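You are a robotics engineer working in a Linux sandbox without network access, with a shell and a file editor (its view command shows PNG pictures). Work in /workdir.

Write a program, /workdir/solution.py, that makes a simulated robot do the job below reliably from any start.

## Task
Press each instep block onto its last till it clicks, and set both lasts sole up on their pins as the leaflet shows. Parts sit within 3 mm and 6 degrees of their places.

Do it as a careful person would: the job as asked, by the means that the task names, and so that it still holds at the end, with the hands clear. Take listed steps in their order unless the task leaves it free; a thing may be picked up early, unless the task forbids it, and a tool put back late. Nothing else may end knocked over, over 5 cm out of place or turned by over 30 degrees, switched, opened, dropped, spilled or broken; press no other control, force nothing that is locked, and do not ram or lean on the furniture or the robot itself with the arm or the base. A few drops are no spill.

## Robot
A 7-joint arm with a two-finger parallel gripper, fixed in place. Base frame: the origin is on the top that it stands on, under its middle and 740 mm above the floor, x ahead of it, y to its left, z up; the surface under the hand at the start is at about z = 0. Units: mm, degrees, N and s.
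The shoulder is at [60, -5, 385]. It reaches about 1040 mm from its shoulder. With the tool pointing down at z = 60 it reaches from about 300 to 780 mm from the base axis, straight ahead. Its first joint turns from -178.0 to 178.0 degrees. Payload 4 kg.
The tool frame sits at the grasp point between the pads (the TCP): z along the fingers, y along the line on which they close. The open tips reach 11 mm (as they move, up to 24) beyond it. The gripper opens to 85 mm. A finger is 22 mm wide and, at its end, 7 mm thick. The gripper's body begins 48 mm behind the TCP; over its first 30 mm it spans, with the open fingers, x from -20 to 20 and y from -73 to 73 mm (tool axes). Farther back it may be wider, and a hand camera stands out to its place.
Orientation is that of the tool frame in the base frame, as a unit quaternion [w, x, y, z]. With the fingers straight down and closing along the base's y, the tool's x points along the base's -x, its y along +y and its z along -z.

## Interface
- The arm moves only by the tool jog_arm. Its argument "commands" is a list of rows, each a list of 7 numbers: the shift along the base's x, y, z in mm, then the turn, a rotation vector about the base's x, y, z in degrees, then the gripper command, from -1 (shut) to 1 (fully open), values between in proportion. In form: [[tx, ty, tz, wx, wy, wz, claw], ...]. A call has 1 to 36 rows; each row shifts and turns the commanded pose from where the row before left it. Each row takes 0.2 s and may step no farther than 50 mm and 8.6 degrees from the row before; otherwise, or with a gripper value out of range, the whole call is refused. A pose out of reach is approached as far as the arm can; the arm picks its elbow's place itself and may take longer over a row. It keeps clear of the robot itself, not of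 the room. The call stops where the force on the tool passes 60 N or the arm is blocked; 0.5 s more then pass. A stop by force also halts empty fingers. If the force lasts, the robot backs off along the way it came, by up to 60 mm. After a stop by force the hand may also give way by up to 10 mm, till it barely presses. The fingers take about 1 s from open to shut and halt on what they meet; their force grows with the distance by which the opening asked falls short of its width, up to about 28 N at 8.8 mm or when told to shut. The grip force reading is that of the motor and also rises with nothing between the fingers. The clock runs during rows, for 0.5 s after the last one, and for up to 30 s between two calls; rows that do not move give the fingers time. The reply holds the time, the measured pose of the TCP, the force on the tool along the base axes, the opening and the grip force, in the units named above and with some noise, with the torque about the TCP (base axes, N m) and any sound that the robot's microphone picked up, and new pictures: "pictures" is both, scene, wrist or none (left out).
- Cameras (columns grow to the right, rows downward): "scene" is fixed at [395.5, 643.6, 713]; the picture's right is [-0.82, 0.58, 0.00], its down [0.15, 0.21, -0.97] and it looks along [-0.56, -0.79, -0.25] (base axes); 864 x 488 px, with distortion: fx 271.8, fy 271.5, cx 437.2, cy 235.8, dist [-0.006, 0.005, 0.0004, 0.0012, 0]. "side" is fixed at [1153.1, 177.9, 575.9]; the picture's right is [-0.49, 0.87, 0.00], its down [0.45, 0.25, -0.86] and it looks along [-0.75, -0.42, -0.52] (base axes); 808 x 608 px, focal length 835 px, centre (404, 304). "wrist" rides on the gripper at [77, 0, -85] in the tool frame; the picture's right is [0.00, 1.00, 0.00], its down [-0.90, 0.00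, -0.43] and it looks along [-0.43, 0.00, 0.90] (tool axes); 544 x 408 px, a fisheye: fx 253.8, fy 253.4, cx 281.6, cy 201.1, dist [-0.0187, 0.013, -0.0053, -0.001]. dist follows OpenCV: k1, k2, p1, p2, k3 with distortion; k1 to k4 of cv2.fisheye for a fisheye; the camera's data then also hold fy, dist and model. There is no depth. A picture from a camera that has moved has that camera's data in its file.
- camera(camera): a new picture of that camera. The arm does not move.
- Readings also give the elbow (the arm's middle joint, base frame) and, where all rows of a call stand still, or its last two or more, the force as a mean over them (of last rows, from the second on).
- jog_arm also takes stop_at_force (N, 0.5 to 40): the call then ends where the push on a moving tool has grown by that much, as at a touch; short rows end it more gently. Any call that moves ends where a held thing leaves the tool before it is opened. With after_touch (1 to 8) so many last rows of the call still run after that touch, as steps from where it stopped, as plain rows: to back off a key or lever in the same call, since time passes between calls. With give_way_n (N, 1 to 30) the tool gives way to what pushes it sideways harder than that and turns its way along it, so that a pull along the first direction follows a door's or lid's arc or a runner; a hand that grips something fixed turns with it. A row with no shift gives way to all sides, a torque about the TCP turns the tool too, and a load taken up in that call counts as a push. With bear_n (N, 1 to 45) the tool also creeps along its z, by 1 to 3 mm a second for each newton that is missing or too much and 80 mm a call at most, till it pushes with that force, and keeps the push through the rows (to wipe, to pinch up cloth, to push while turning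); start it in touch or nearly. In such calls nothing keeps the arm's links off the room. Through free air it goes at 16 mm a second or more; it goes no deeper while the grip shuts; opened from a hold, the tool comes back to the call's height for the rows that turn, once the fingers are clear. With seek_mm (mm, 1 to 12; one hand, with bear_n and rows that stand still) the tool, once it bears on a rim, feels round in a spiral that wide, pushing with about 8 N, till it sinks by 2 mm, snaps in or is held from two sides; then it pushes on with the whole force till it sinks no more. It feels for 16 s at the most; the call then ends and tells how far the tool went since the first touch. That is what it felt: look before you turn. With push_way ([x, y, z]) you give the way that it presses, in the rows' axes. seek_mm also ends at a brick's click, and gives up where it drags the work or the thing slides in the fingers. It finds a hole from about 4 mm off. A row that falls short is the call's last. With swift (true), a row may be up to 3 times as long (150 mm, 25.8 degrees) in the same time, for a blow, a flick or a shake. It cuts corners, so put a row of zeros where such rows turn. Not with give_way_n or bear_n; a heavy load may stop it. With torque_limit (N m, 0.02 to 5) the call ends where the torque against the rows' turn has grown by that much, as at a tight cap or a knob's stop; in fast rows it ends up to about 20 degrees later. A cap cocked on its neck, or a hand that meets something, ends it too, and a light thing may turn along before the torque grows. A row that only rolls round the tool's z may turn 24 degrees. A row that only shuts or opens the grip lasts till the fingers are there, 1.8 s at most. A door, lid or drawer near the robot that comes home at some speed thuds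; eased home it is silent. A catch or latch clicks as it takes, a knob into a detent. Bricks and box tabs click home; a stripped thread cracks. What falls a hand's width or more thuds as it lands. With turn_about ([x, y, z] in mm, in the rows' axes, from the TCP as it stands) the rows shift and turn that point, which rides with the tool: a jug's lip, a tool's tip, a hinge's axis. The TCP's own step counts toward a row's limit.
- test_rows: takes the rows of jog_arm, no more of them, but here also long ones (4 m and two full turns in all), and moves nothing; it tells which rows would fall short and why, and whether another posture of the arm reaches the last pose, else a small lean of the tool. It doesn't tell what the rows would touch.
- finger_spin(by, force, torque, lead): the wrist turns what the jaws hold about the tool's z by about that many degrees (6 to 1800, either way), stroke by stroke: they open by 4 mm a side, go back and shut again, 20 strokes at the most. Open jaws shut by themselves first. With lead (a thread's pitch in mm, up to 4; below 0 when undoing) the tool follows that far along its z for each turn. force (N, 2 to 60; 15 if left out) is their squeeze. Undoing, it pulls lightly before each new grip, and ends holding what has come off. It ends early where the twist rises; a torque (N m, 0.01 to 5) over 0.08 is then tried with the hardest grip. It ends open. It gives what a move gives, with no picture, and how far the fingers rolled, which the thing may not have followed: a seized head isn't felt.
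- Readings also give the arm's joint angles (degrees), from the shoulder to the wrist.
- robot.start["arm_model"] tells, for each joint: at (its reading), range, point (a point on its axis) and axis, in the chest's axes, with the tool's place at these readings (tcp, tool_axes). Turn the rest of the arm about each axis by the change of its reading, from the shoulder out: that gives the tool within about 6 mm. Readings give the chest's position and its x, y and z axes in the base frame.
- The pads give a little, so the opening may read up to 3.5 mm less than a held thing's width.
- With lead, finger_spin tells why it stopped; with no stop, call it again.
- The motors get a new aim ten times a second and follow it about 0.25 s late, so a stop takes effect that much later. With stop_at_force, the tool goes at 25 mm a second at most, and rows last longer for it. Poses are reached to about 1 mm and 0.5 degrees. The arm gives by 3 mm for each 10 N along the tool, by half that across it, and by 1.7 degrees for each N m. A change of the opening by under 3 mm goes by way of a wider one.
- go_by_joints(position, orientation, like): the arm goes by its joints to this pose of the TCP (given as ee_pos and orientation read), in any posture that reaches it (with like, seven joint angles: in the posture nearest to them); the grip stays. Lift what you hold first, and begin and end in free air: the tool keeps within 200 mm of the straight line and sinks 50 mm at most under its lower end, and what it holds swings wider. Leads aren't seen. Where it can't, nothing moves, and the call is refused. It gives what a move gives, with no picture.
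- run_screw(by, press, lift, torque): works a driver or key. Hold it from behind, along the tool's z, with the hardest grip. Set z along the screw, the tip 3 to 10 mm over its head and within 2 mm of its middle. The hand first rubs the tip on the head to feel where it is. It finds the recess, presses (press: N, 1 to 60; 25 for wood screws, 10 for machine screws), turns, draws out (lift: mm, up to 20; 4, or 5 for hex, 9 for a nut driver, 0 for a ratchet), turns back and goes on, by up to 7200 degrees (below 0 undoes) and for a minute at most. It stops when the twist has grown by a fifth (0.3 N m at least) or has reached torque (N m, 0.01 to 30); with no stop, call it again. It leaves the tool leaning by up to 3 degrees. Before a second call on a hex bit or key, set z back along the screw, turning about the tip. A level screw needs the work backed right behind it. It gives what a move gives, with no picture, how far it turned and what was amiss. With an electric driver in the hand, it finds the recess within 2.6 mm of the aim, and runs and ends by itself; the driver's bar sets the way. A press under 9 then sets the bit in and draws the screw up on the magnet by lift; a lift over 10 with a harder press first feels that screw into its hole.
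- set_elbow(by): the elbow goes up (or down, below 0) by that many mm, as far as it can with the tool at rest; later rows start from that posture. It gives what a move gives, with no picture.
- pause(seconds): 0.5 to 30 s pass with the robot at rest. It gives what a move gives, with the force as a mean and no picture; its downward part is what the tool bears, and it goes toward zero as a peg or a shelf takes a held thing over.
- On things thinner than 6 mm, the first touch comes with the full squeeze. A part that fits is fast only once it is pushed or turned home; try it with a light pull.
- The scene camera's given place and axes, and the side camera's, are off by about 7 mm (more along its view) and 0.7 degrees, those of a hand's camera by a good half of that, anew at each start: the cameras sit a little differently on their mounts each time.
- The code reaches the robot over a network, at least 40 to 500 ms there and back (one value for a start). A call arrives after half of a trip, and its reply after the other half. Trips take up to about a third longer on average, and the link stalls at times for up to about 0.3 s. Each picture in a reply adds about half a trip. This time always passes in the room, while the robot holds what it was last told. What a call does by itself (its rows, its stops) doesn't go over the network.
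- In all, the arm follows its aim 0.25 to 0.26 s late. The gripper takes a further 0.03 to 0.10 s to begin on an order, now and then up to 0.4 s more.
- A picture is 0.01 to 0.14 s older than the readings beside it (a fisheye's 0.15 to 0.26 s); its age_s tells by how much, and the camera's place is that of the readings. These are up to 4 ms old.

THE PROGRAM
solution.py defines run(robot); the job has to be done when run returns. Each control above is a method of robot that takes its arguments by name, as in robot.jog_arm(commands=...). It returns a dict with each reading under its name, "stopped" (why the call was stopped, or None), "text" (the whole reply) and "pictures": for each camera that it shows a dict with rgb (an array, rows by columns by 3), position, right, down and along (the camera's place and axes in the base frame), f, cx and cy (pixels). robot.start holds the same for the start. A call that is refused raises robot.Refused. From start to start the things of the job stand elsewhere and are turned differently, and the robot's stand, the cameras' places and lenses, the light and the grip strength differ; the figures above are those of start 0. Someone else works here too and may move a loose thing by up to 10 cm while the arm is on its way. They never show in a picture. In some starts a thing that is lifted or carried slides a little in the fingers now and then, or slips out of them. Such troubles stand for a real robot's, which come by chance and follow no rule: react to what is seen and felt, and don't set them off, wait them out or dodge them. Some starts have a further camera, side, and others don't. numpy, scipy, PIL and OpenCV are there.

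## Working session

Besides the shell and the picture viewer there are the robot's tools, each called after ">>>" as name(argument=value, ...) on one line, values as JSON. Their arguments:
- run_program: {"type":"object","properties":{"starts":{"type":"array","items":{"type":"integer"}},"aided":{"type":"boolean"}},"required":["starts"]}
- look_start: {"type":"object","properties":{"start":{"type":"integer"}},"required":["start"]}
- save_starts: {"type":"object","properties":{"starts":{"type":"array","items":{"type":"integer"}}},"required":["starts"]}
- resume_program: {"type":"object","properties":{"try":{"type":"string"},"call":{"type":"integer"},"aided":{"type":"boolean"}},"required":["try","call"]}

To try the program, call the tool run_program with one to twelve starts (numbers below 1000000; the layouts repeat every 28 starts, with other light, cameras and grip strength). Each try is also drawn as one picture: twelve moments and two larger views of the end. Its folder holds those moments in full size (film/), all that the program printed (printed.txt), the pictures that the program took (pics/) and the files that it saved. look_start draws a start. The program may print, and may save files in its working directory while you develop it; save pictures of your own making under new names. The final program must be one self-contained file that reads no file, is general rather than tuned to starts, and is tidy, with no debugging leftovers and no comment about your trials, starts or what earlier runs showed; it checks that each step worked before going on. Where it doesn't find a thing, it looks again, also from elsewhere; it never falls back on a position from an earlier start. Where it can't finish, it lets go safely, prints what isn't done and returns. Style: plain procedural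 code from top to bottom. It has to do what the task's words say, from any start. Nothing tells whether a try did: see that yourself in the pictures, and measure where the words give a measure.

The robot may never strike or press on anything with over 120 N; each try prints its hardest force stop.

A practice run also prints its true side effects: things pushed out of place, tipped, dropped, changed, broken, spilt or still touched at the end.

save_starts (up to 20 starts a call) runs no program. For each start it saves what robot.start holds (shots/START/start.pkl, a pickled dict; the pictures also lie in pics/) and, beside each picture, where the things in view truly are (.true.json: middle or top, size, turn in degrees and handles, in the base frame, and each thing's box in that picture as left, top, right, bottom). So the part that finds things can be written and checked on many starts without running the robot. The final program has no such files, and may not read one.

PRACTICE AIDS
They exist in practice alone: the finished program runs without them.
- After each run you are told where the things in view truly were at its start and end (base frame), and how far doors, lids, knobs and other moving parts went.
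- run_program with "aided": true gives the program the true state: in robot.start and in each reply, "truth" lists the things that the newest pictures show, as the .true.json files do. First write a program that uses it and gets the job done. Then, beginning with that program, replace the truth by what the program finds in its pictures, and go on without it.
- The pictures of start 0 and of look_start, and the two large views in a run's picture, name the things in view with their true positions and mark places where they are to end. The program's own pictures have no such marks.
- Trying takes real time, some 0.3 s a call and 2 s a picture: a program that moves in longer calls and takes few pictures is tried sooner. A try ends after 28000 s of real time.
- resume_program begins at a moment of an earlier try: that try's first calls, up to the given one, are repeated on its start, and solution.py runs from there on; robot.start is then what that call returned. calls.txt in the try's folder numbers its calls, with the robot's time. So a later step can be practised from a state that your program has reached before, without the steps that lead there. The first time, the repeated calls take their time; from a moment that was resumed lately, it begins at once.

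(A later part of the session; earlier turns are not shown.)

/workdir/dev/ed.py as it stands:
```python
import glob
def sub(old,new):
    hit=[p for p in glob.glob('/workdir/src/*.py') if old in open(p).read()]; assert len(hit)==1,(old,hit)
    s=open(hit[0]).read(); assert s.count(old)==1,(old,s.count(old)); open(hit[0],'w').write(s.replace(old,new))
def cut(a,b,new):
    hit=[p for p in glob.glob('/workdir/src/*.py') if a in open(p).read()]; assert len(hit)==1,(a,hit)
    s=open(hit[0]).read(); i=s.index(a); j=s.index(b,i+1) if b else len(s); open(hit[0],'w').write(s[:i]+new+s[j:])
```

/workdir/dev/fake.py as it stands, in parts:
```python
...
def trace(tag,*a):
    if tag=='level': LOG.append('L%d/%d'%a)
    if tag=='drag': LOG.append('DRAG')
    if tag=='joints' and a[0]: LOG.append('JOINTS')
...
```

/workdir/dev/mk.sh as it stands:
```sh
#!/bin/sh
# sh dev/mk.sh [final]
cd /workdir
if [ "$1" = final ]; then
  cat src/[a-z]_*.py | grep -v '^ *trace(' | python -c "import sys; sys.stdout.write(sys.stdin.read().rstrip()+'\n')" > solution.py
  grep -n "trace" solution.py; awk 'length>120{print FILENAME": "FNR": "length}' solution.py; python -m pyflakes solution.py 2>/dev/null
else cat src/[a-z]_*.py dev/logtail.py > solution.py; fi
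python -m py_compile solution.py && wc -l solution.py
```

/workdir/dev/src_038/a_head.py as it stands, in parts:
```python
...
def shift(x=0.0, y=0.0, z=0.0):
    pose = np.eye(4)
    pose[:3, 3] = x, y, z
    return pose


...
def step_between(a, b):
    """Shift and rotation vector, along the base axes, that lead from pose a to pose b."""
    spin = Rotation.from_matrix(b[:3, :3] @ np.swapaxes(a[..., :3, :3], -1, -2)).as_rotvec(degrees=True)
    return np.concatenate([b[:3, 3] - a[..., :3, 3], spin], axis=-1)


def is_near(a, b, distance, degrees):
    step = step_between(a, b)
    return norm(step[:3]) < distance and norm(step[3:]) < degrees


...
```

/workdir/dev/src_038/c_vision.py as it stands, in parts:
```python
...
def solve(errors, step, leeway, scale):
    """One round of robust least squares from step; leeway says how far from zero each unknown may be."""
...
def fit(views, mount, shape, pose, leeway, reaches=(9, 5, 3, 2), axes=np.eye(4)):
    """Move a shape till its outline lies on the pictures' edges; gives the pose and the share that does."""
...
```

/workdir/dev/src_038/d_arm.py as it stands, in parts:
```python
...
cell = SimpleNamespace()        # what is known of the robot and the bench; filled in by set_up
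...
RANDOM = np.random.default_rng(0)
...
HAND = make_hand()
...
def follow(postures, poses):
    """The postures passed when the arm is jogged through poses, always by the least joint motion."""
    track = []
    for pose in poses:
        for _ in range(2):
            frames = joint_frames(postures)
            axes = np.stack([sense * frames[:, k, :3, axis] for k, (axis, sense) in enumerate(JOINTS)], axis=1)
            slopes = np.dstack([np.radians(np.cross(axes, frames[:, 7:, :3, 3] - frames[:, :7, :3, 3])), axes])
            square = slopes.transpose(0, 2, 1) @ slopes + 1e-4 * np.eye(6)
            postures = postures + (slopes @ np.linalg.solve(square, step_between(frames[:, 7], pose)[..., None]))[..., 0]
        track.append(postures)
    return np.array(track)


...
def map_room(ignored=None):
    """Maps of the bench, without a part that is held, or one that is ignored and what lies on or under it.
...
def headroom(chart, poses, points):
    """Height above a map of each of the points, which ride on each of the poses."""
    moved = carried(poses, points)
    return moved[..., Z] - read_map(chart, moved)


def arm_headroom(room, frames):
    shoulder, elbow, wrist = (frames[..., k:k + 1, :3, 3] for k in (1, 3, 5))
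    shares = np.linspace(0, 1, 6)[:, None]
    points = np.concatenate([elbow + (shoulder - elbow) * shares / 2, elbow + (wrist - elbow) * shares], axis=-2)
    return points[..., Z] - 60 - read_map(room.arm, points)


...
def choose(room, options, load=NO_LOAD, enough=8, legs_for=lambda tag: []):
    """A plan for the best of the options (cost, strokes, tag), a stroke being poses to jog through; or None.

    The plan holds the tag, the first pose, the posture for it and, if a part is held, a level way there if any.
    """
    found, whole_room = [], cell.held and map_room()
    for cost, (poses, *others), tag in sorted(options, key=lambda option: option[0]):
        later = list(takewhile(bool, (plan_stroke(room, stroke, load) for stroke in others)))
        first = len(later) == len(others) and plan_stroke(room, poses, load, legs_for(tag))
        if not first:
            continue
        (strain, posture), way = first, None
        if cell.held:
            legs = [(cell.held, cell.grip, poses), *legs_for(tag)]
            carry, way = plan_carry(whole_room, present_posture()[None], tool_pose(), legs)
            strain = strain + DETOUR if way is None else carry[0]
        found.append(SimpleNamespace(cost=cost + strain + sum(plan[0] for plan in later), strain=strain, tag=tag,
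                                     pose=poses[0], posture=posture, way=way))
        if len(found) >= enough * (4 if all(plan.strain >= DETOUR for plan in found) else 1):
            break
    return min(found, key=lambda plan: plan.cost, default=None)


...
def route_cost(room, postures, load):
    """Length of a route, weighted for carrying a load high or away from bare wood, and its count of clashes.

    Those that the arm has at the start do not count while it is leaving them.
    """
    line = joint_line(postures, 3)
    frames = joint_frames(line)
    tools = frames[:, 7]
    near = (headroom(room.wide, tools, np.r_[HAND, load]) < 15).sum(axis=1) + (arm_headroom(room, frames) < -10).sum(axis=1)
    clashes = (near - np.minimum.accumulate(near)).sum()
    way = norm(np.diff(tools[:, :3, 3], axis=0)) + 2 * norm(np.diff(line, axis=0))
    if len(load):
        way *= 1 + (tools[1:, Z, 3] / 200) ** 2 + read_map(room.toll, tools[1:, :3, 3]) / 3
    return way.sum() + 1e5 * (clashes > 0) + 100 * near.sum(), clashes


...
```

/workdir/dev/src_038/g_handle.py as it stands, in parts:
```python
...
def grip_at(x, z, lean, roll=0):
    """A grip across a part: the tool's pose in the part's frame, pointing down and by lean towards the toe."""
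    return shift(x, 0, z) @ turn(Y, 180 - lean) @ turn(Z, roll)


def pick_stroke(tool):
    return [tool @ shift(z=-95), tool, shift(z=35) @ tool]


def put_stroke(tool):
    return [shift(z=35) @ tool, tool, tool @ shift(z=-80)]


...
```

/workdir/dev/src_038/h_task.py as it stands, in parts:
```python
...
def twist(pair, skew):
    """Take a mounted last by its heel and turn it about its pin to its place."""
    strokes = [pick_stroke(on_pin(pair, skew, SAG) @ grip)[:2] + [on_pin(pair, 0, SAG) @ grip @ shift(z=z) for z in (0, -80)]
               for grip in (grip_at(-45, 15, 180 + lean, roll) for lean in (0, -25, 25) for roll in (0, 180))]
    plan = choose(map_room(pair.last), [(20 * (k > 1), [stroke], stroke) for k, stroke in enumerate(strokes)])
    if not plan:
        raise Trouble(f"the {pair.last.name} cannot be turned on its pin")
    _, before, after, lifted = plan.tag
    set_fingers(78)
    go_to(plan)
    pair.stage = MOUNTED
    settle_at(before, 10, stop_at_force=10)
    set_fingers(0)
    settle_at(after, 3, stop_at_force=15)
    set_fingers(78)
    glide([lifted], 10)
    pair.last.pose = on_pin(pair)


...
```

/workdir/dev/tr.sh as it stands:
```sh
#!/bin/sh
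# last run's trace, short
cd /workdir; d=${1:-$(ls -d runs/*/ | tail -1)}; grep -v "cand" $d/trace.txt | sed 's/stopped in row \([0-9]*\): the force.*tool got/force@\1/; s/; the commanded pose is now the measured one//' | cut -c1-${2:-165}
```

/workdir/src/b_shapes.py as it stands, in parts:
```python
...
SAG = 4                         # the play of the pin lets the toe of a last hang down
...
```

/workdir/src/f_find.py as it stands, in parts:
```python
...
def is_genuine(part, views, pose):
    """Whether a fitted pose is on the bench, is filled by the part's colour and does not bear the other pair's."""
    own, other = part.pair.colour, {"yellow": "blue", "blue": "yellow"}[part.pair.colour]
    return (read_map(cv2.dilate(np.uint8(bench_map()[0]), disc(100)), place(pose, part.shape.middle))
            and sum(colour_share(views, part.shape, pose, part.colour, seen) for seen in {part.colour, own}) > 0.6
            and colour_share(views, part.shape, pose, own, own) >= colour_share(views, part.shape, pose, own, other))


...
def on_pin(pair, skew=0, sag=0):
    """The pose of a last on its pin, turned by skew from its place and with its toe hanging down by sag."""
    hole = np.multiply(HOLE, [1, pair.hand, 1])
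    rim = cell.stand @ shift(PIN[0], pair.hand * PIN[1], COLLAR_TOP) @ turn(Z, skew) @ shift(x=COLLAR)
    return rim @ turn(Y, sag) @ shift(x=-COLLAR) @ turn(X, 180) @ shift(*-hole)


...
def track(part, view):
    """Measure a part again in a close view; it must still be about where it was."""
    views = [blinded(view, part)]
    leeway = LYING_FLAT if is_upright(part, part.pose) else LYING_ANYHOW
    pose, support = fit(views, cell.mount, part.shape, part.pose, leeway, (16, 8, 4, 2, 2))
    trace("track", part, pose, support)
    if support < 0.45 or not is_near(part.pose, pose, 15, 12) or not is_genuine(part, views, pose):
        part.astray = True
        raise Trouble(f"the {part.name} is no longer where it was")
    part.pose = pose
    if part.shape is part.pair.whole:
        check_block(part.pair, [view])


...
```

```bash
cd /workdir; cat > /tmp/e.py <<'EOF'
exec(open('/workdir/dev/ed.py').read())
sub('''    pose, support = fit(views, cell.mount, part.shape, part.pose, leeway, (16, 8, 4, 2, 2))
    trace("track", part, pose, support)
    if support < 0.45 or not is_near(part.pose, pose, 15, 12) or not is_genuine(part, views, pose):
        part.astray = True
''','''    for reaches, least in (((16, 8, 4, 2, 2), 0.45), ((4, 2, 2), 0.65)):
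        pose, support = fit(views, cell.mount, part.shape, part.pose, leeway, reaches)
        trace("track", part, pose, support)
        if support > least and is_near(part.pose, pose, 15, 12) and is_genuine(part, views, pose):
            break
    else:
        part.astray = True
''')
sub('''    The plan holds the tag, the first pose, the posture for it and, if a part is held, a level way there if any.
    """
    found, whole_room = [], cell.held and map_room()
''','''    The plan holds the tag, the first pose, the posture for it and, if a part is held, a level way there if any.
    After setbacks the costs are shaken a little, so that what has failed is not repeated in just the same way.
    """
    found, whole_room = [], cell.held and map_room()
    options = [(cost + RANDOM.uniform(0, cell.pair.setbacks / 2), strokes, tag) for cost, strokes, tag in options]
''')
sub('''            postures = postures + (slopes @ np.linalg.solve(square, step_between(frames[:, 7], pose)[..., None]))[..., 0]
''','''            error = step_between(frames[:, 7], pose)[..., None]
            postures = postures + (slopes @ np.linalg.solve(square, error))[..., 0]
''')
sub('''    near = (headroom(room.wide, tools, np.r_[HAND, load]) < 15).sum(axis=1) + (arm_headroom(room, frames) < -10).sum(axis=1)
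''','''    near = np.c_[headroom(room.wide, tools, np.r_[HAND, load]) < 15, arm_headroom(room, frames) < -10].sum(axis=1)
''')
sub('''    strokes = [pick_stroke(on_pin(pair, skew, SAG) @ grip)[:2] + [on_pin(pair, 0, SAG) @ grip @ shift(z=z) for z in (0, -80)]
               for grip in (grip_at(-45, 15, 180 + lean, roll) for lean in (0, -25, 25) for roll in (0, 180))]
''','''    grips = [grip_at(-45, 15, 180 + lean, roll) for lean in (0, -25, 25) for roll in (0, 180)]
    strokes = [pick_stroke(on_pin(pair, skew, SAG) @ grip)[:2] + put_stroke(on_pin(pair, 0, SAG) @ grip)[1:]
               for grip in grips]
''')
EOF
python /tmp/e.py && sh dev/mk.sh final; cat dev/fk.sh; sed -n 1,60p dev/fake.py; cat dev/mcr.py | head -40
```

```text
1761 solution.py
#!/bin/bash
# fk.sh script starts...   (two processes)
s=$1; shift; a=(); b=(); i=0; for k in "$@"; do if (( i++ % 2 )); then b+=($k); else a+=($k); fi; done
export OMP_NUM_THREADS=1; python $s ${a[@]} > /tmp/a.txt 2>&1 & python $s ${b[@]} > /tmp/b.txt 2>&1; wait; cat /tmp/a.txt /tmp/b.txt
exec(open('/workdir/dev/env.py').read())
class Fake:
    class Refused(Exception): pass
    def __init__(s,r): s.q=np.array(r['joint angles'],float); s.n=0; s.gj=0; s.top=0; s.off=0; s.carry=0; s.minm=99; s.r=s.reply()
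    def reply(s,claw=1):
        T=joint_frames(s.q)[7]; s.minm=min(s.minm,(cell.swing-abs(s.q-cell.middle)).min())
        return {'ee_pos':T[:3,3],'orientation':np.roll(Rotation.from_matrix(T[:3,:3]).as_quat(),1),'joint angles':s.q,'finger_gap':55,'stopped':None,'text':'','ft_force':0,'wrist_torque':0}
    def jog_arm(s,commands,**k):
        T=joint_frames(s.q)[7]; P=[]; s.n+=1
        for row in commands:
            assert norm(row[:3])<=50 and norm(row[3:6])<=8.6
            T=shift(*T[:3,3])@nudge(row[:6])@shift(*-T[:3,3])@T; P.append(T)
        if cell.held: p=np.array(P)[:,:3,3]; s.carry+=norm(np.diff(p,axis=0)).sum(); s.off+=(norm(np.diff(p,axis=0))*~read_map(bench_map()[0],p[1:])).sum()
        s.q=follow(s.q[None],P)[-1,0]; return s.reply()
    def pause(s,seconds): return {**s.reply(),'ft_force':[0,0,0]}
    def go_by_joints(s,position,orientation,like):
        if cell.held:
            p=joint_frames(joint_line([s.q,np.array(like)],3))[:,7,:3,3]; s.top=max(s.top,p[:,2].max()); s.carry+=norm(np.diff(p,axis=0)).sum()
            s.off+=(norm(np.diff(p,axis=0))*~read_map(bench_map()[0],p[1:])).sum()
        s.q=np.array(like); s.n+=1; s.gj+=1; return s.reply()
LOG=[]
def trace(tag,*a):
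    if tag=='level': LOG.append('L%d/%d'%a)
    if tag=='drag': LOG.append('DRAG')
    if tag=='joints' and a[0]: LOG.append('JOINTS')
def look(): return None
def track(part,view): pass
def measure_grip(view,*a): return True
def grip_has_held(view,*a): return True
def check_block(p,v): return True
def search(part):
    LOG.append('search'); part.astray=False
    if -0.85<part.pose[Z,Z]<-0.7: part.pose=shift(*middle_of(part)[:2])@turn(Z,bearing(part.pose[:,X]))@resting(part.shape,part.rests[1])
    if 0.5<part.pose[Z,Z]<0.99: part.pose=shift(*middle_of(part)[:2])@turn(Z,bearing(part.pose[:,X]))@resting(part.shape,part.rests[0])
def check(pair): look_at(on_pin(pair)[:3,3],230); pair.stage=DONE
def feel_down(depth,force):
    jog([shift(z=-{(18,4):6,(16,12):12,(36,7):33,(20,8):14}.get((depth,force),20))@tool_pose()])
    if depth==16: note_joined(cell.pair); raise Click("x")
    return True
_re=rearrange
def rearrange(part,n): LOG.append('move '+part.name[:-4]+'r%d'%norm(middle_of(part)[:2]-[60,0])); _re(part,n)
_co=close_on
def close_on(part,grip):
    if grip[Z,Z]>0.5: LOG.append('%d'%np.degrees(np.arctan2(grip[X,Z],-grip[Z,Z])))
    _co(part,grip)
_mv=move_as_it_lies
def move_as_it_lies(part,*a):
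    m=part.pair.stage>=MOUNTED; r=_mv(part,*a)
    if m and r: LOG.append('UNMOUNT')
    return r
def survey(): pass
def setup(k):
    vars(cell).update(pickle.load(open(f'/workdir/dev/cell{k}.pkl','rb'))); cell.robot=F=Fake(cell.reading); cell.reading=F.r; LOG.clear()
    old=cell.parts; cell.pairs=[make_pair("left", 1, "yellow"), make_pair("right", -1, "blue")]; cell.parts=[part for pair in cell.pairs for part in (pair.last, pair.block)]
    for a,b in zip(cell.parts,old): a.pose,a.astray=b.pose,False
    cell.pair=cell.pairs[0]
    return F
set_up=lambda r:None
if __name__=='__main__':
  for k in map(int,sys.argv[1:]):
import sys; SEEDS=list(map(int,sys.argv[1:])); sys.argv=['x']
exec(open('/workdir/dev/mcv.py').read())
for SEED in SEEDS:
    P=0; R=np.random.default_rng(0); F=mcload(SEED); MSG.clear(); t=time.time(); s=SEED; SEED=-1; end='ok'
    try: run(F)
    except KeyboardInterrupt as e: end=str(e)
    builtins.print(s,end,' '.join(LOG),dict(collections.Counter(MSG)),'%.0fs'%(time.time()-t),flush=True)
```

```bash
cd /workdir; time bash dev/fk.sh dev/fake.py 0 5 6 14 20 23; time bash dev/fk.sh dev/mcr.py 29 0 4 7
```

```text
0 L26/134 L40/134 L26/109 -153 L29/167 L26/109 -153 L33/167 calls 88 gj 16 top 0 carry 2810 off 0 margin 19  16s
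6 move left r801 L21/69 L33/129 L11/129 L24/122 -153 L28/167 L36/138 -153 L30/167 calls 106 gj 21 top 0 carry 2921 off 0 margin 6  23s
20 move left r332 L38/63 move yellow br730 L13/58 L27/129 move right r689 L25/68 move blue br274 L10/146 L31/129 L19/109 -153 L40/167 L29/109 -153 L43/177 calls 139 gj 24 top 0 carry 3323 off 0 margin 15  30s
5 move yellow br241 L13/58 L40/129 move right r275 L19/89 L38/129 L30/109 -153 L42/167 L23/109 -153 L37/167 calls 122 gj 26 top 0 carry 3508 off 0 margin 11  25s
14 move left r697 L26/67 L28/129 move blue br780 L28/122 L23/134 L40/109 -153 L51/167 move right r461 L27/182 JOINTS -153 JOINTS calls 142 gj 37 top 188 carry 3423 off 0 margin 7  87s
23 move yellow br246 L9/59 L35/129 move right r341 L32/61 L43/134 L48/109 -153 L44/167 L23/109 -153 L33/167 calls 128 gj 32 top 0 carry 3273 off 0 margin 8  45s
29 ok search move blue br398 DRAG search move blue br418 L25/106 search L39/129 L26/109 -153 L28/167 L24/109 -153 L39/167 {} 29s
4 ok L29/109 -153 L33/167 {} 10s
0 ok search move left r557 DRAG search move left r413 L23/88 search L26/109 -153 L37/209 {} 19s
Traceback (most recent call last):
  File "/workdir/dev/mcr.py", line 4, in <module>
    P=0; R=np.random.default_rng(0); F=mcload(SEED); MSG.clear(); t=time.time(); s=SEED; SEED=-1; end='ok'
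                                       ~~~~~~^^^^^^
  File "<string>", line 4, in mcload
FileNotFoundError: [Errno 2] No such file or directory: '/workdir/dev/mc/7.pkl'
real	2m37.302s
user	3m43.716s
sys	0m0.998s

real	0m39.141s
user	0m57.114s
sys	0m1.058s
```

```bash
cd /workdir; sh dev/mk.sh
```

```text
1824 solution.py
```

>>> run_program(starts=[5017,5603,5604,5607,5608,5609,5610,5612,5614,5615,5616,5619], aided=true)

```text
start 5017: the program ran to its end; ended at 1742 s after 648 calls; force stops 0; side effects: none; picture: runs/039_start5017/film.png
truly, at the start (base frame, mm): left last middle [484.0, 244.0, 34.0], turned -65.0 degrees; right last middle [305.0, -126.0, 34.0], turned 71.0 degrees; yellow instep block middle [8.0, -236.0, 16.0], turned -63.0 degrees; blue instep block middle [542.0, 142.0, 16.0], turned 55.0 degrees
truly, at the end (base frame, mm): left last middle [409.0, 37.0, 87.0], turned 45.0 degrees; right last middle [324.0, -47.0, 87.0], turned 45.0 degrees; yellow instep block middle [412.0, 32.0, 68.0], turned 45.0 degrees; blue instep block middle [329.0, -50.0, 68.0], turned 45.0 degrees; last leaflet middle [565.0, -203.0, 133.0], turned -133.0 degrees
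join: the blue block slipped out of the fingers
join: the blue block slipped out of the fingers
join: the blue block slipped out of the fingers
join: the blue block slipped out of the fingers
mount: the yellow block popped off its last
join: the yellow block slipped out of the fingers
mount: the left last slipped out of the fingers
mount: the left last slid in the fingers
let_go: the left last slipped out of the fingers
mount: the right last slipped out of the fingers
mount: the left last slipped out of the fingers
mount: the right last slipped out of the fingers
mount: the right last slipped out of the fingers
calls 648 pics 93 cpu 207 sim 1741.5

start 5603: the program ran to its end; ended at 986 s after 366 calls; force stops 0; side effects: none; picture: runs/039_start5603/film.png
truly, at the start (base frame, mm): left last middle [717.0, -383.0, 34.0], turned 87.0 degrees; right last middle [213.0, -330.0, 34.0], turned -51.0 degrees; yellow instep block middle [4.0, -266.0, 16.0], turned 141.0 degrees; blue instep block middle [721.0, -175.0, 16.0], turned -40.0 degrees; last leaflet middle [355.0, -534.0, 133.0], turned 180.0 degrees
truly, at the end (base frame, mm): left last middle [416.0, -263.0, 87.0], turned 1.0 degrees; right last middle [296.0, -263.0, 87.0], turned 0.0 degrees; yellow instep block middle [415.0, -268.0, 68.0], turned 0.0 degrees; blue instep block middle [297.0, -268.0, 68.0], turned 0.0 degrees; last leaflet middle [355.0, -534.0, 133.0], turned 180.0 degrees; sealed talc tin middle [755.0, -545.0, 60.0], turned -168.0 degrees
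join: the left last slid in the fingers
let_go: the left last slipped out of the fingers
join: the yellow block slipped out of the fingers
join: the yellow block slipped out of the fingers
mount: the left last slipped out of the fingers
calls 366 pics 58 cpu 99 sim 986.3

start 5604: the program ran to its end; ended at 496 s after 179 calls; force stops 0; side effects: none; picture: runs/039_start5604/film.png
truly, at the start (base frame, mm): left last middle [353.0, 145.0, 34.0], turned 168.0 degrees; right last middle [689.0, -185.0, 34.0], turned 127.0 degrees; yellow instep block middle [694.0, -331.0, 16.0], turned -170.0 degrees; blue instep block middle [473.0, 53.0, 16.0], turned -75.0 degrees; last leaflet middle [692.0, 133.0, 133.0], turned -45.0 degrees
truly, at the end (base frame, mm): left last middle [458.0, -16.0, 87.0], turned 135.0 degrees; right last middle [542.0, -100.0, 87.0], turned 135.0 degrees; yellow instep block middle [463.0, -13.0, 68.0], turned 135.0 degrees; blue instep block middle [546.0, -96.0, 68.0], turned 135.0 degrees; last leaflet middle [692.0, 133.0, 133.0], turned -45.0 degrees
calls 179 pics 26 cpu 48 sim 495.8

start 5607: the program ran to its end; ended at 1202 s after 467 calls; force stops 0; side effects: none; picture: runs/039_start5607/film.png
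truly, at the start (base frame, mm): left last middle [624.0, 18.0, 34.0], turned 64.0 degrees; right last middle [333.0, -247.0, 34.0], turned 52.0 degrees; yellow instep block middle [104.0, -354.0, 16.0], turned -45.0 degrees; blue instep block middle [818.0, -247.0, 16.0], turned -139.0 degrees
truly, at the end (base frame, mm): left last middle [515.0, -213.0, 87.0], turned 0.0 degrees; right last middle [396.0, -213.0, 87.0], turned 1.0 degrees; yellow instep block middle [514.0, -218.0, 68.0], turned 0.0 degrees; blue instep block middle [397.0, -218.0, 68.0], turned 1.0 degrees; last leaflet middle [461.0, -460.0, 133.0], turned -177.0 degrees; sealed talc tin middle [855.0, -495.0, 60.0], turned -168.0 degrees
join: the yellow block slipped out of the fingers
join: the yellow block slipped out of the fingers
join: the yellow block slipped out of the fingers
join: the left last is no longer where it was
mount: the left last slid in the fingers
mount: the yellow block popped off its last
let_go: the left last slipped out of the fingers
join: the yellow block clicked onto its last
mount: the left last slipped out of the fingers
mount: the yellow block popped off its last
calls 467 pics 79 cpu 147 sim 1202.2

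start 5608: the program ran to its end; ended at 768 s after 267 calls; force stops 0; side effects: none; picture: runs/039_start5608/film.png
truly, at the start (base frame, mm): left last middle [694.0, -278.0, 34.0], turned 23.0 degrees; right last middle [96.0, -268.0, 34.0], turned 11.0 degrees; yellow instep block middle [419.0, -310.0, 16.0], turned -47.0 degrees; blue instep block middle [853.0, -134.0, 16.0], turned -10.0 degrees; last leaflet middle [458.0, -523.0, 133.0], turned -180.0 degrees
truly, at the end (base frame, mm): left last middle [514.0, -263.0, 87.0], turned 0.0 degrees; right last middle [397.0, -263.0, 87.0], turned 1.0 degrees; yellow instep block middle [513.0, -268.0, 68.0], turned 0.0 degrees; blue instep block middle [398.0, -268.0, 68.0], turned 0.0 degrees; last leaflet middle [458.0, -523.0, 133.0], turned -180.0 degrees
join: the blue block is no longer where it was
join: the fingers missed the blue block
calls 267 pics 44 cpu 87 sim 768.0

start 5609: the program ran to its end; ended at 2491 s after 948 calls; force stops 0; side effects: none; picture: runs/039_start5609/film.png
truly, at the start (base frame, mm): left last middle [531.0, -213.0, 34.0], turned 7.0 degrees; right last middle [217.0, -368.0, 34.0], turned -113.0 degrees; yellow instep block middle [12.0, -298.0, 16.0], turned -76.0 degrees; blue instep block middle [644.0, -318.0, 16.0], turned -76.0 degrees; last leaflet middle [386.0, -571.0, 133.0], turned -179.0 degrees
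truly, at the end (base frame, mm): left last middle [414.0, -313.0, 87.0], turned 0.0 degrees; right last middle [296.0, -313.0, 87.0], turned 0.0 degrees; yellow instep block middle [413.0, -318.0, 68.0], turned 0.0 degrees; blue instep block middle [297.0, -318.0, 68.0], turned 0.0 degrees; last leaflet middle [387.0, -575.0, 133.0], turned -178.0 degrees
join: the blue block slipped out of the fingers
join: the blue block could not be stood upright within reach
join: the blue block slipped out of the fingers
join: the blue block slipped out of the fingers
join: the fingers missed the blue block
join: the blue block slipped out of the fingers
join: the fingers missed the blue block
join: the blue block slipped out of the fingers
mount: the left last slipped out of the fingers
mount: the right last slipped out of the fingers
mount: the right last slipped out of the fingers
mount: the blue block popped off its last
let_go: the right last slipped out of the fingers
mount: the right last slipped out of the fingers
mount: the right last slipped out of the fingers
mount: the right last slipped out of the fingers
mount: the right last slipped out of the fingers
mount: the right last slipped out of the fingers
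mount: the right last slipped out of the fingers
mount: the blue block popped off its last
join: the blue block clicked onto its last
mount: the right last slipped out of the fingers
mount: the right last slipped out of the fingers
mount: the right last slipped out of the fingers
calls 948 pics 154 cpu 337 sim 2491.2

start 5610: the program ran to its end; ended at 563 s after 226 calls; force stops 0; side effects: none; picture: runs/039_start5610/film.png
truly, at the start (base frame, mm): left last middle [674.0, 227.0, 34.0], turned -11.0 degrees; right last middle [292.0, -110.0, 34.0], turned 125.0 degrees; yellow instep block middle [128.0, -243.0, 16.0], turned 145.0 degrees; blue instep block middle [546.0, 127.0, 16.0], turned -10.0 degrees; last leaflet middle [527.0, -189.0, 133.0], turned -137.0 degrees
truly, at the end (base frame, mm): left last middle [445.0, 73.0, 87.0], turned 46.0 degrees; right last middle [359.0, -12.0, 87.0], turned 45.0 degrees; yellow instep block middle [448.0, 69.0, 68.0], turned 46.0 degrees; blue instep block middle [364.0, -15.0, 68.0], turned 45.0 degrees; last leaflet middle [527.0, -189.0, 133.0], turned -137.0 degrees
join: the right last is no longer where it was
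calls 226 pics 33 cpu 65 sim 563.0

start 5612: the program ran to its end; ended at 484 s after 166 calls; force stops 0; side effects: none; picture: runs/039_start5612/film.png
truly, at the start (base frame, mm): left last middle [474.0, 240.0, 34.0], turned -152.0 degrees; right last middle [191.0, -230.0, 34.0], turned -172.0 degrees; yellow instep block middle [361.0, -107.0, 16.0], turned 76.0 degrees; blue instep block middle [733.0, 214.0, 16.0], turned 21.0 degrees; last leaflet middle [575.0, -179.0, 133.0], turned -140.0 degrees
truly, at the end (base frame, mm): left last middle [480.0, 38.0, 87.0], turned 46.0 degrees; right last middle [395.0, -47.0, 87.0], turned 46.0 degrees; yellow instep block middle [483.0, 33.0, 68.0], turned 46.0 degrees; blue instep block middle [400.0, -50.0, 68.0], turned 46.0 degrees; last leaflet middle [575.0, -179.0, 133.0], turned -140.0 degrees
calls 166 pics 26 cpu 51 sim 483.4

start 5614: the program ran to its end; ended at 749 s after 256 calls; force stops 0; side effects: none; picture: runs/039_start5614/film.png
truly, at the start (base frame, mm): left last middle [275.0, 663.0, 34.0], turned -92.0 degrees; right last middle [333.0, 370.0, 34.0], turned -34.0 degrees; yellow instep block middle [41.0, 310.0, 16.0], turned -82.0 degrees; blue instep block middle [549.0, 607.0, 16.0], turned -2.0 degrees
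truly, at the end (base frame, mm): left last middle [337.0, 461.0, 87.0], turned 45.0 degrees; right last middle [253.0, 377.0, 87.0], turned 45.0 degrees; yellow instep block middle [340.0, 456.0, 68.0], turned 45.0 degrees; blue instep block middle [258.0, 374.0, 68.0], turned 45.0 degrees; last leaflet middle [489.0, 252.0, 133.0], turned -133.0 degrees
join: the left last is no longer where it was
mount: no room to turn the right last over
mount: the hand was stopped: stopped in row 8: the arm was blocked (upper arm on something outside); the commanded pose is now the measured one
check: the left last sat 51 degrees askew and has been turned
calls 256 pics 40 cpu 352 sim 749.3

start 5615: the program ran to its end; ended at 622 s after 207 calls; force stops 0; side effects: none; picture: runs/039_start5615/film.png
truly, at the start (base frame, mm): left last middle [329.0, 593.0, 34.0], turned 75.0 degrees; right last middle [357.0, 267.0, 34.0], turned 154.0 degrees; yellow instep block middle [387.0, 110.0, 16.0], turned -51.0 degrees; blue instep block middle [285.0, 722.0, 16.0], turned -107.0 degrees
truly, at the end (base frame, mm): left last middle [313.0, 464.0, 87.0], turned 90.0 degrees; right last middle [313.0, 346.0, 87.0], turned 90.0 degrees; yellow instep block middle [318.0, 463.0, 68.0], turned 90.0 degrees; blue instep block middle [318.0, 346.0, 68.0], turned 90.0 degrees; last leaflet middle [581.0, 421.0, 133.0], turned -89.0 degrees; sealed talc tin middle [595.0, 805.0, 60.0], turned -78.0 degrees
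survey: a move was refused: it found no way there; nothing moved
calls 207 pics 31 cpu 82 sim 621.9

start 5616: the program ran to its end; ended at 1130 s after 394 calls; force stops 0; side effects: none; picture: runs/039_start5616/film.png
truly, at the start (base frame, mm): left last middle [633.0, 313.0, 34.0], turned 131.0 degrees; right last middle [491.0, 27.0, 34.0], turned -17.0 degrees; yellow instep block middle [196.0, -221.0, 16.0], turned 178.0 degrees; blue instep block middle [723.0, 503.0, 16.0], turned -13.0 degrees
truly, at the end (base frame, mm): left last middle [514.0, 143.0, 87.0], turned 46.0 degrees; right last middle [431.0, 59.0, 87.0], turned 45.0 degrees; yellow instep block middle [518.0, 138.0, 68.0], turned 46.0 degrees; blue instep block middle [435.0, 56.0, 68.0], turned 45.0 degrees; last leaflet middle [692.0, -52.0, 133.0], turned -134.0 degrees
mount: the left last slipped out of the fingers
mount: the right last cannot be made out in the fingers
mount: the left last slipped out of the fingers
mount: the right last slipped out of the fingers
mount: the right last slipped out of the fingers
calls 394 pics 55 cpu 163 sim 1129.9

start 5619: the program ran to its end; ended at 747 s after 256 calls; force stops 0; side effects: none; picture: runs/039_start5619/film.png
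truly, at the start (base frame, mm): left last middle [611.0, -325.0, 34.0], turned -52.0 degrees; right last middle [354.0, -329.0, 34.0], turned -126.0 degrees; yellow instep block middle [137.0, -254.0, 16.0], turned 129.0 degrees; blue instep block middle [807.0, -285.0, 16.0], turned 143.0 degrees
truly, at the end (base frame, mm): left last middle [515.0, -263.0, 87.0], turned 0.0 degrees; right last middle [396.0, -263.0, 87.0], turned 1.0 degrees; yellow instep block middle [514.0, -268.0, 68.0], turned 1.0 degrees; blue instep block middle [397.0, -268.0, 68.0], turned 1.0 degrees; last leaflet middle [455.0, -534.0, 133.0], turned -180.0 degrees
join: the fingers missed the blue block
mount: the right last slipped out of the fingers
calls 256 pics 40 cpu 85 sim 746.2
```

```bash
cd /workdir; sh dev/tr.sh runs/039_start5614 | cut -c1-220 | head -120
```

```text
    0 STEP survey
   24 STEP join yellow
   31 track left last 0.08 [279. 654.  35.] err [-85.4  -7.1   0.3] yaw 0.1 tilt 0.0/0
   31 track left last 0.00 [275. 664.  35.] err [-88.9   3.1   0.3] yaw -8.5 tilt 0.0/0
join: the left last is no longer where it was
   31 STEP let_go
   32 STEP join blue
   36 track blue block 0.88 [549. 608.  16.] err [ 0.2  0.7 -0.2] yaw -0.2 tilt 0.0/0
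   40 gap 48.4
   41 level 26 123.05
   43 grip blue block 0.88 [ 90. 527.  52.] err [ 0.9 -0.6  0.5] yaw 0.3 tilt 0.6/0 [ 1.19 -0.95 -1.03 -0.6  -0.4   0.15] 1 True
   45 -- jog_arm force@5 [] 48.4
   45 touch 1.33
   50 track blue block 0.97 [ 90. 531.  16.] err [ 0.6  0.1 -0.2] yaw 0.2 tilt 0.0/0
   53 gap 47.9
   54 level 18 134.63
   56 grip blue block 0.80 [359. 408. 124.] err [0.5 0.2 0.7] yaw 0.3 tilt 0.5/0 [ 0.18 -1.05  0.07 -0.54 -0.29  0.93] 1 True
   56 track right last 0.96 [334. 371.  35.] err [0.7 0.8 0.3] yaw -0.0 tilt 0.0/0
   60 -- jog_arm force@9 [] 47.9
   60 seat False 1.33 [0.2, -1.0, 1.8]
   61 level 6 129.57
   63 grip blue block 0.74 [359. 409. 124.] err [ 0.   0.6 -0.3] yaw 0.0 tilt 4.1/4 [ 1.31  0.05 -0.25 -0.05  3.98 -0.16] 1 True
   63 track right last 0.97 [333. 370.  35.] err [-0.3  0.2  0.3] yaw 0.3 tilt 0.0/0
   67 -- jog_arm None ['heard: snap'] 47.9
   67 seat True 0.17 [0.1, -2.3, 9.1]
   70 track right last 0.91 [333. 371.  35.] err [-0.   0.3  0.3] yaw 0.3 tilt 0.0/0
   70 block blue 1 3578 0.97 0.02
   70 STEP join yellow
   75 block yellow 0 1791 0.0 0.94
   78 track left last 0.91 [364. 661.  35.] err [-0.3  0.   0.3] yaw 0.5 tilt 0.0/0
   84 gap 58.4
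   85 level 23 131.72
   87 grip left last 0.77 [170. 611.  69.] err [-0.2  0.7  0.1] yaw 0.1 tilt 0.4/0 [ 0.25  1.49  0.51  0.49 -0.13 -0.09] 1 True
   90 -- jog_arm force@6 [] 58.4
   90 touch 0.49
   97 track yellow block 0.99 [ 41. 311.  16.] err [-0.5  0.6 -0.2] yaw -0.4 tilt 0.0/0
  101 gap 47.9
  102 level 23 129.3
  104 grip yellow block 0.98 [187. 639. 122.] err [-0.1  0.1  0.2] yaw -0.5 tilt 0.5/1 [-0.13  1.31 -0.27 -0.   -0.1  -0.41] 1 True
  104 track left last 0.99 [170. 611.  35.] err [0.2 0.4 0.3] yaw -0.4 tilt 0.0/0
  108 -- jog_arm None ['heard: snap'] 47.9
  108 seat True 0.57 [0.3, -3.0, 7.4]
  111 track left last 0.81 [170. 612.  35.] err [-0.7  0.4  0.3] yaw 0.0 tilt 0.0/0
  111 block yellow 1 5461 0.98 0.01
  111 STEP mount blue
mount: no room to turn the right last over
  111 STEP let_go
  112 STEP mount yellow
  119 track left last 0.84 [171. 612.  35.] err [-0.3  0.   0.3] yaw -0.0 tilt 0.0/0
  119 block yellow 1 5602 0.98 0.01
  123 gap 56.7
  124 level 35 109.7
  127 grip left last 0.55 [170. 569. 130.] err [-0.   0.6  0.4] yaw 133.1 tilt 90.4/90 [-0.29  0.91  0.2   0.01  0.48 -0.14] 7 True
  129 -- jog_arm force@5 [] 56.7
  129 touch 1.79
  134 gap 58.9
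  135 level 51 167.72
  138 grip left last 0.71 [339. 463. 140.] err [-0.5 -0.7  0.4] yaw -179.6 tilt 179.9/180 [-0.7   0.7   0.47 -0.1   0.09  0.61] 1 True
  140 pin 0.25 [0.6, -2.3, 3.2] [0.02, 0.1, 0.03]
  142 STEP mount blue
  148 track right last 0.92 [333. 370.  35.] err [0.3 0.3 0.3] yaw 0.3 tilt 0.0/0
  148 block blue 1 2391 0.94 0.03
  151 gap 58.5
  152 level 27 182.65
  154 grip right last 0.51 [ 90. 528.  67.] err [-0.3 -0.1 -2.2] yaw 0.1 tilt 2.0/0 [ 0.52 -1.18  1.82  0.32 -2.   -0.23] 7 True
  156 -- jog_arm force@8 [] 58.5
  156 touch -1.92
  166 track right last 0.88 [ 90. 530.  35.] err [0.3 0.1 0.3] yaw 0.2 tilt 0.0/0
  166 block blue 1 5608 0.97 0.01
  169 gap 56.9
  170 joints right last
  175 grip right last 0.52 [132. 611. 129.] err [0.9 0.3 0. ] yaw 130.9 tilt 90.0/90 [ 0.48 -1.46  1.37 -0.24 -0.14 -0.05] 7 True
  177 -- jog_arm force@5 [] 56.9
  177 touch 1.22
  182 gap 58.3
  183 level 51 176.02
  186 grip right last 0.59 [252. 377. 139.] err [-0.2 -0.6 -0.6] yaw -179.7 tilt 178.6/179 [-0.8  -1.21 -0.8  -0.82 -0.95 -1.2 ] 7 True
  188 -- jog_arm force@19 [] 58.3
  188 pin -0.91 [-0.2, -1.1, -3.1] [0.04, 0.01, 0.04]
  190 -- jog_arm stopped in row 8: the arm was blocked (upper arm on something outside) [] 75.9
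mount: the hand was stopped: stopped in row 8: the arm was blocked (upper arm on something outside)
  190 STEP let_go
  192 STEP press_home yellow
  199 -- jog_arm force@11 [] 0.3
  199 press 0.98 [0.6, -0.3, 0.9]
  201 STEP press_home blue
  205 -- jog_arm force@11 [] 0.2
  205 press 0.88 [-0.2, -0.9, 1.2]
  207 STEP check yellow
  213 check left last 0.96 [355. 509.  87.] err [0.4 0.9 0.1] yaw 179.9 tilt 176.7/176 50.87 [-1.18  0.84  0.41 -0.31 -0.79  0.02]
  215 check left last 0.93 [355. 509.  87.] err [0.4 0.8 0.2] yaw -180.0 tilt 176.6/176 50.96 [-1.08  0.74  0.43 -0.38 -0.66  0.03]
  218 check left last 0.90 [355. 509.  87.] err [ 0.3  0.5 -0.2] yaw 180.0 tilt 176.4/176 50.91 [-1.13  0.8   0.09 -0.95 -0.67  0.07]
  223 check left last 0.91 [355. 509.  87.] err [ 0.3  0.6 -0. ] yaw 179.9 tilt 176.4/176 50.89 [-1.12  0.85  0.21 -0.89 -0.65  0.06]
check: the left last sat 51 degrees askew and has been turned
  231 STEP let_go
  232 STEP press_home yellow
  236 -- jog_arm force@11 [] 0.0
  236 press 1.08 [-0.4, -0.3, 1.0]
  238 STEP check yellow
  245 check left last 0.94 [338. 461.  87.] err [0.6 0.2 0.2] yaw 179.9 tilt 176.5/176 -0.14 [-0.22  0.61  0.5  -0.71 -0.09  0.03]
  245 block yellow 3 200 0.71 0.03
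  245 STEP check blue
  253 check right last 0.93 [254. 377.  87.] err [0.5 0.4 0. ] yaw 179.6 tilt 176.6/176 -0.41 [-0.31  0.94  0.3  -0.38 -0.42 -0.  ]
  256 check right last 0.94 [254. 377.  87.] err [ 0.6  0.3 -0. ] yaw 179.7 tilt 176.6/176 -0.37 [-0.29  0.87  0.26 -0.38 -0.43 -0.  ]
  256 block blue 3 242 0.43 0.35
calls 256 pics 40 cpu 352 sim 749.3
```

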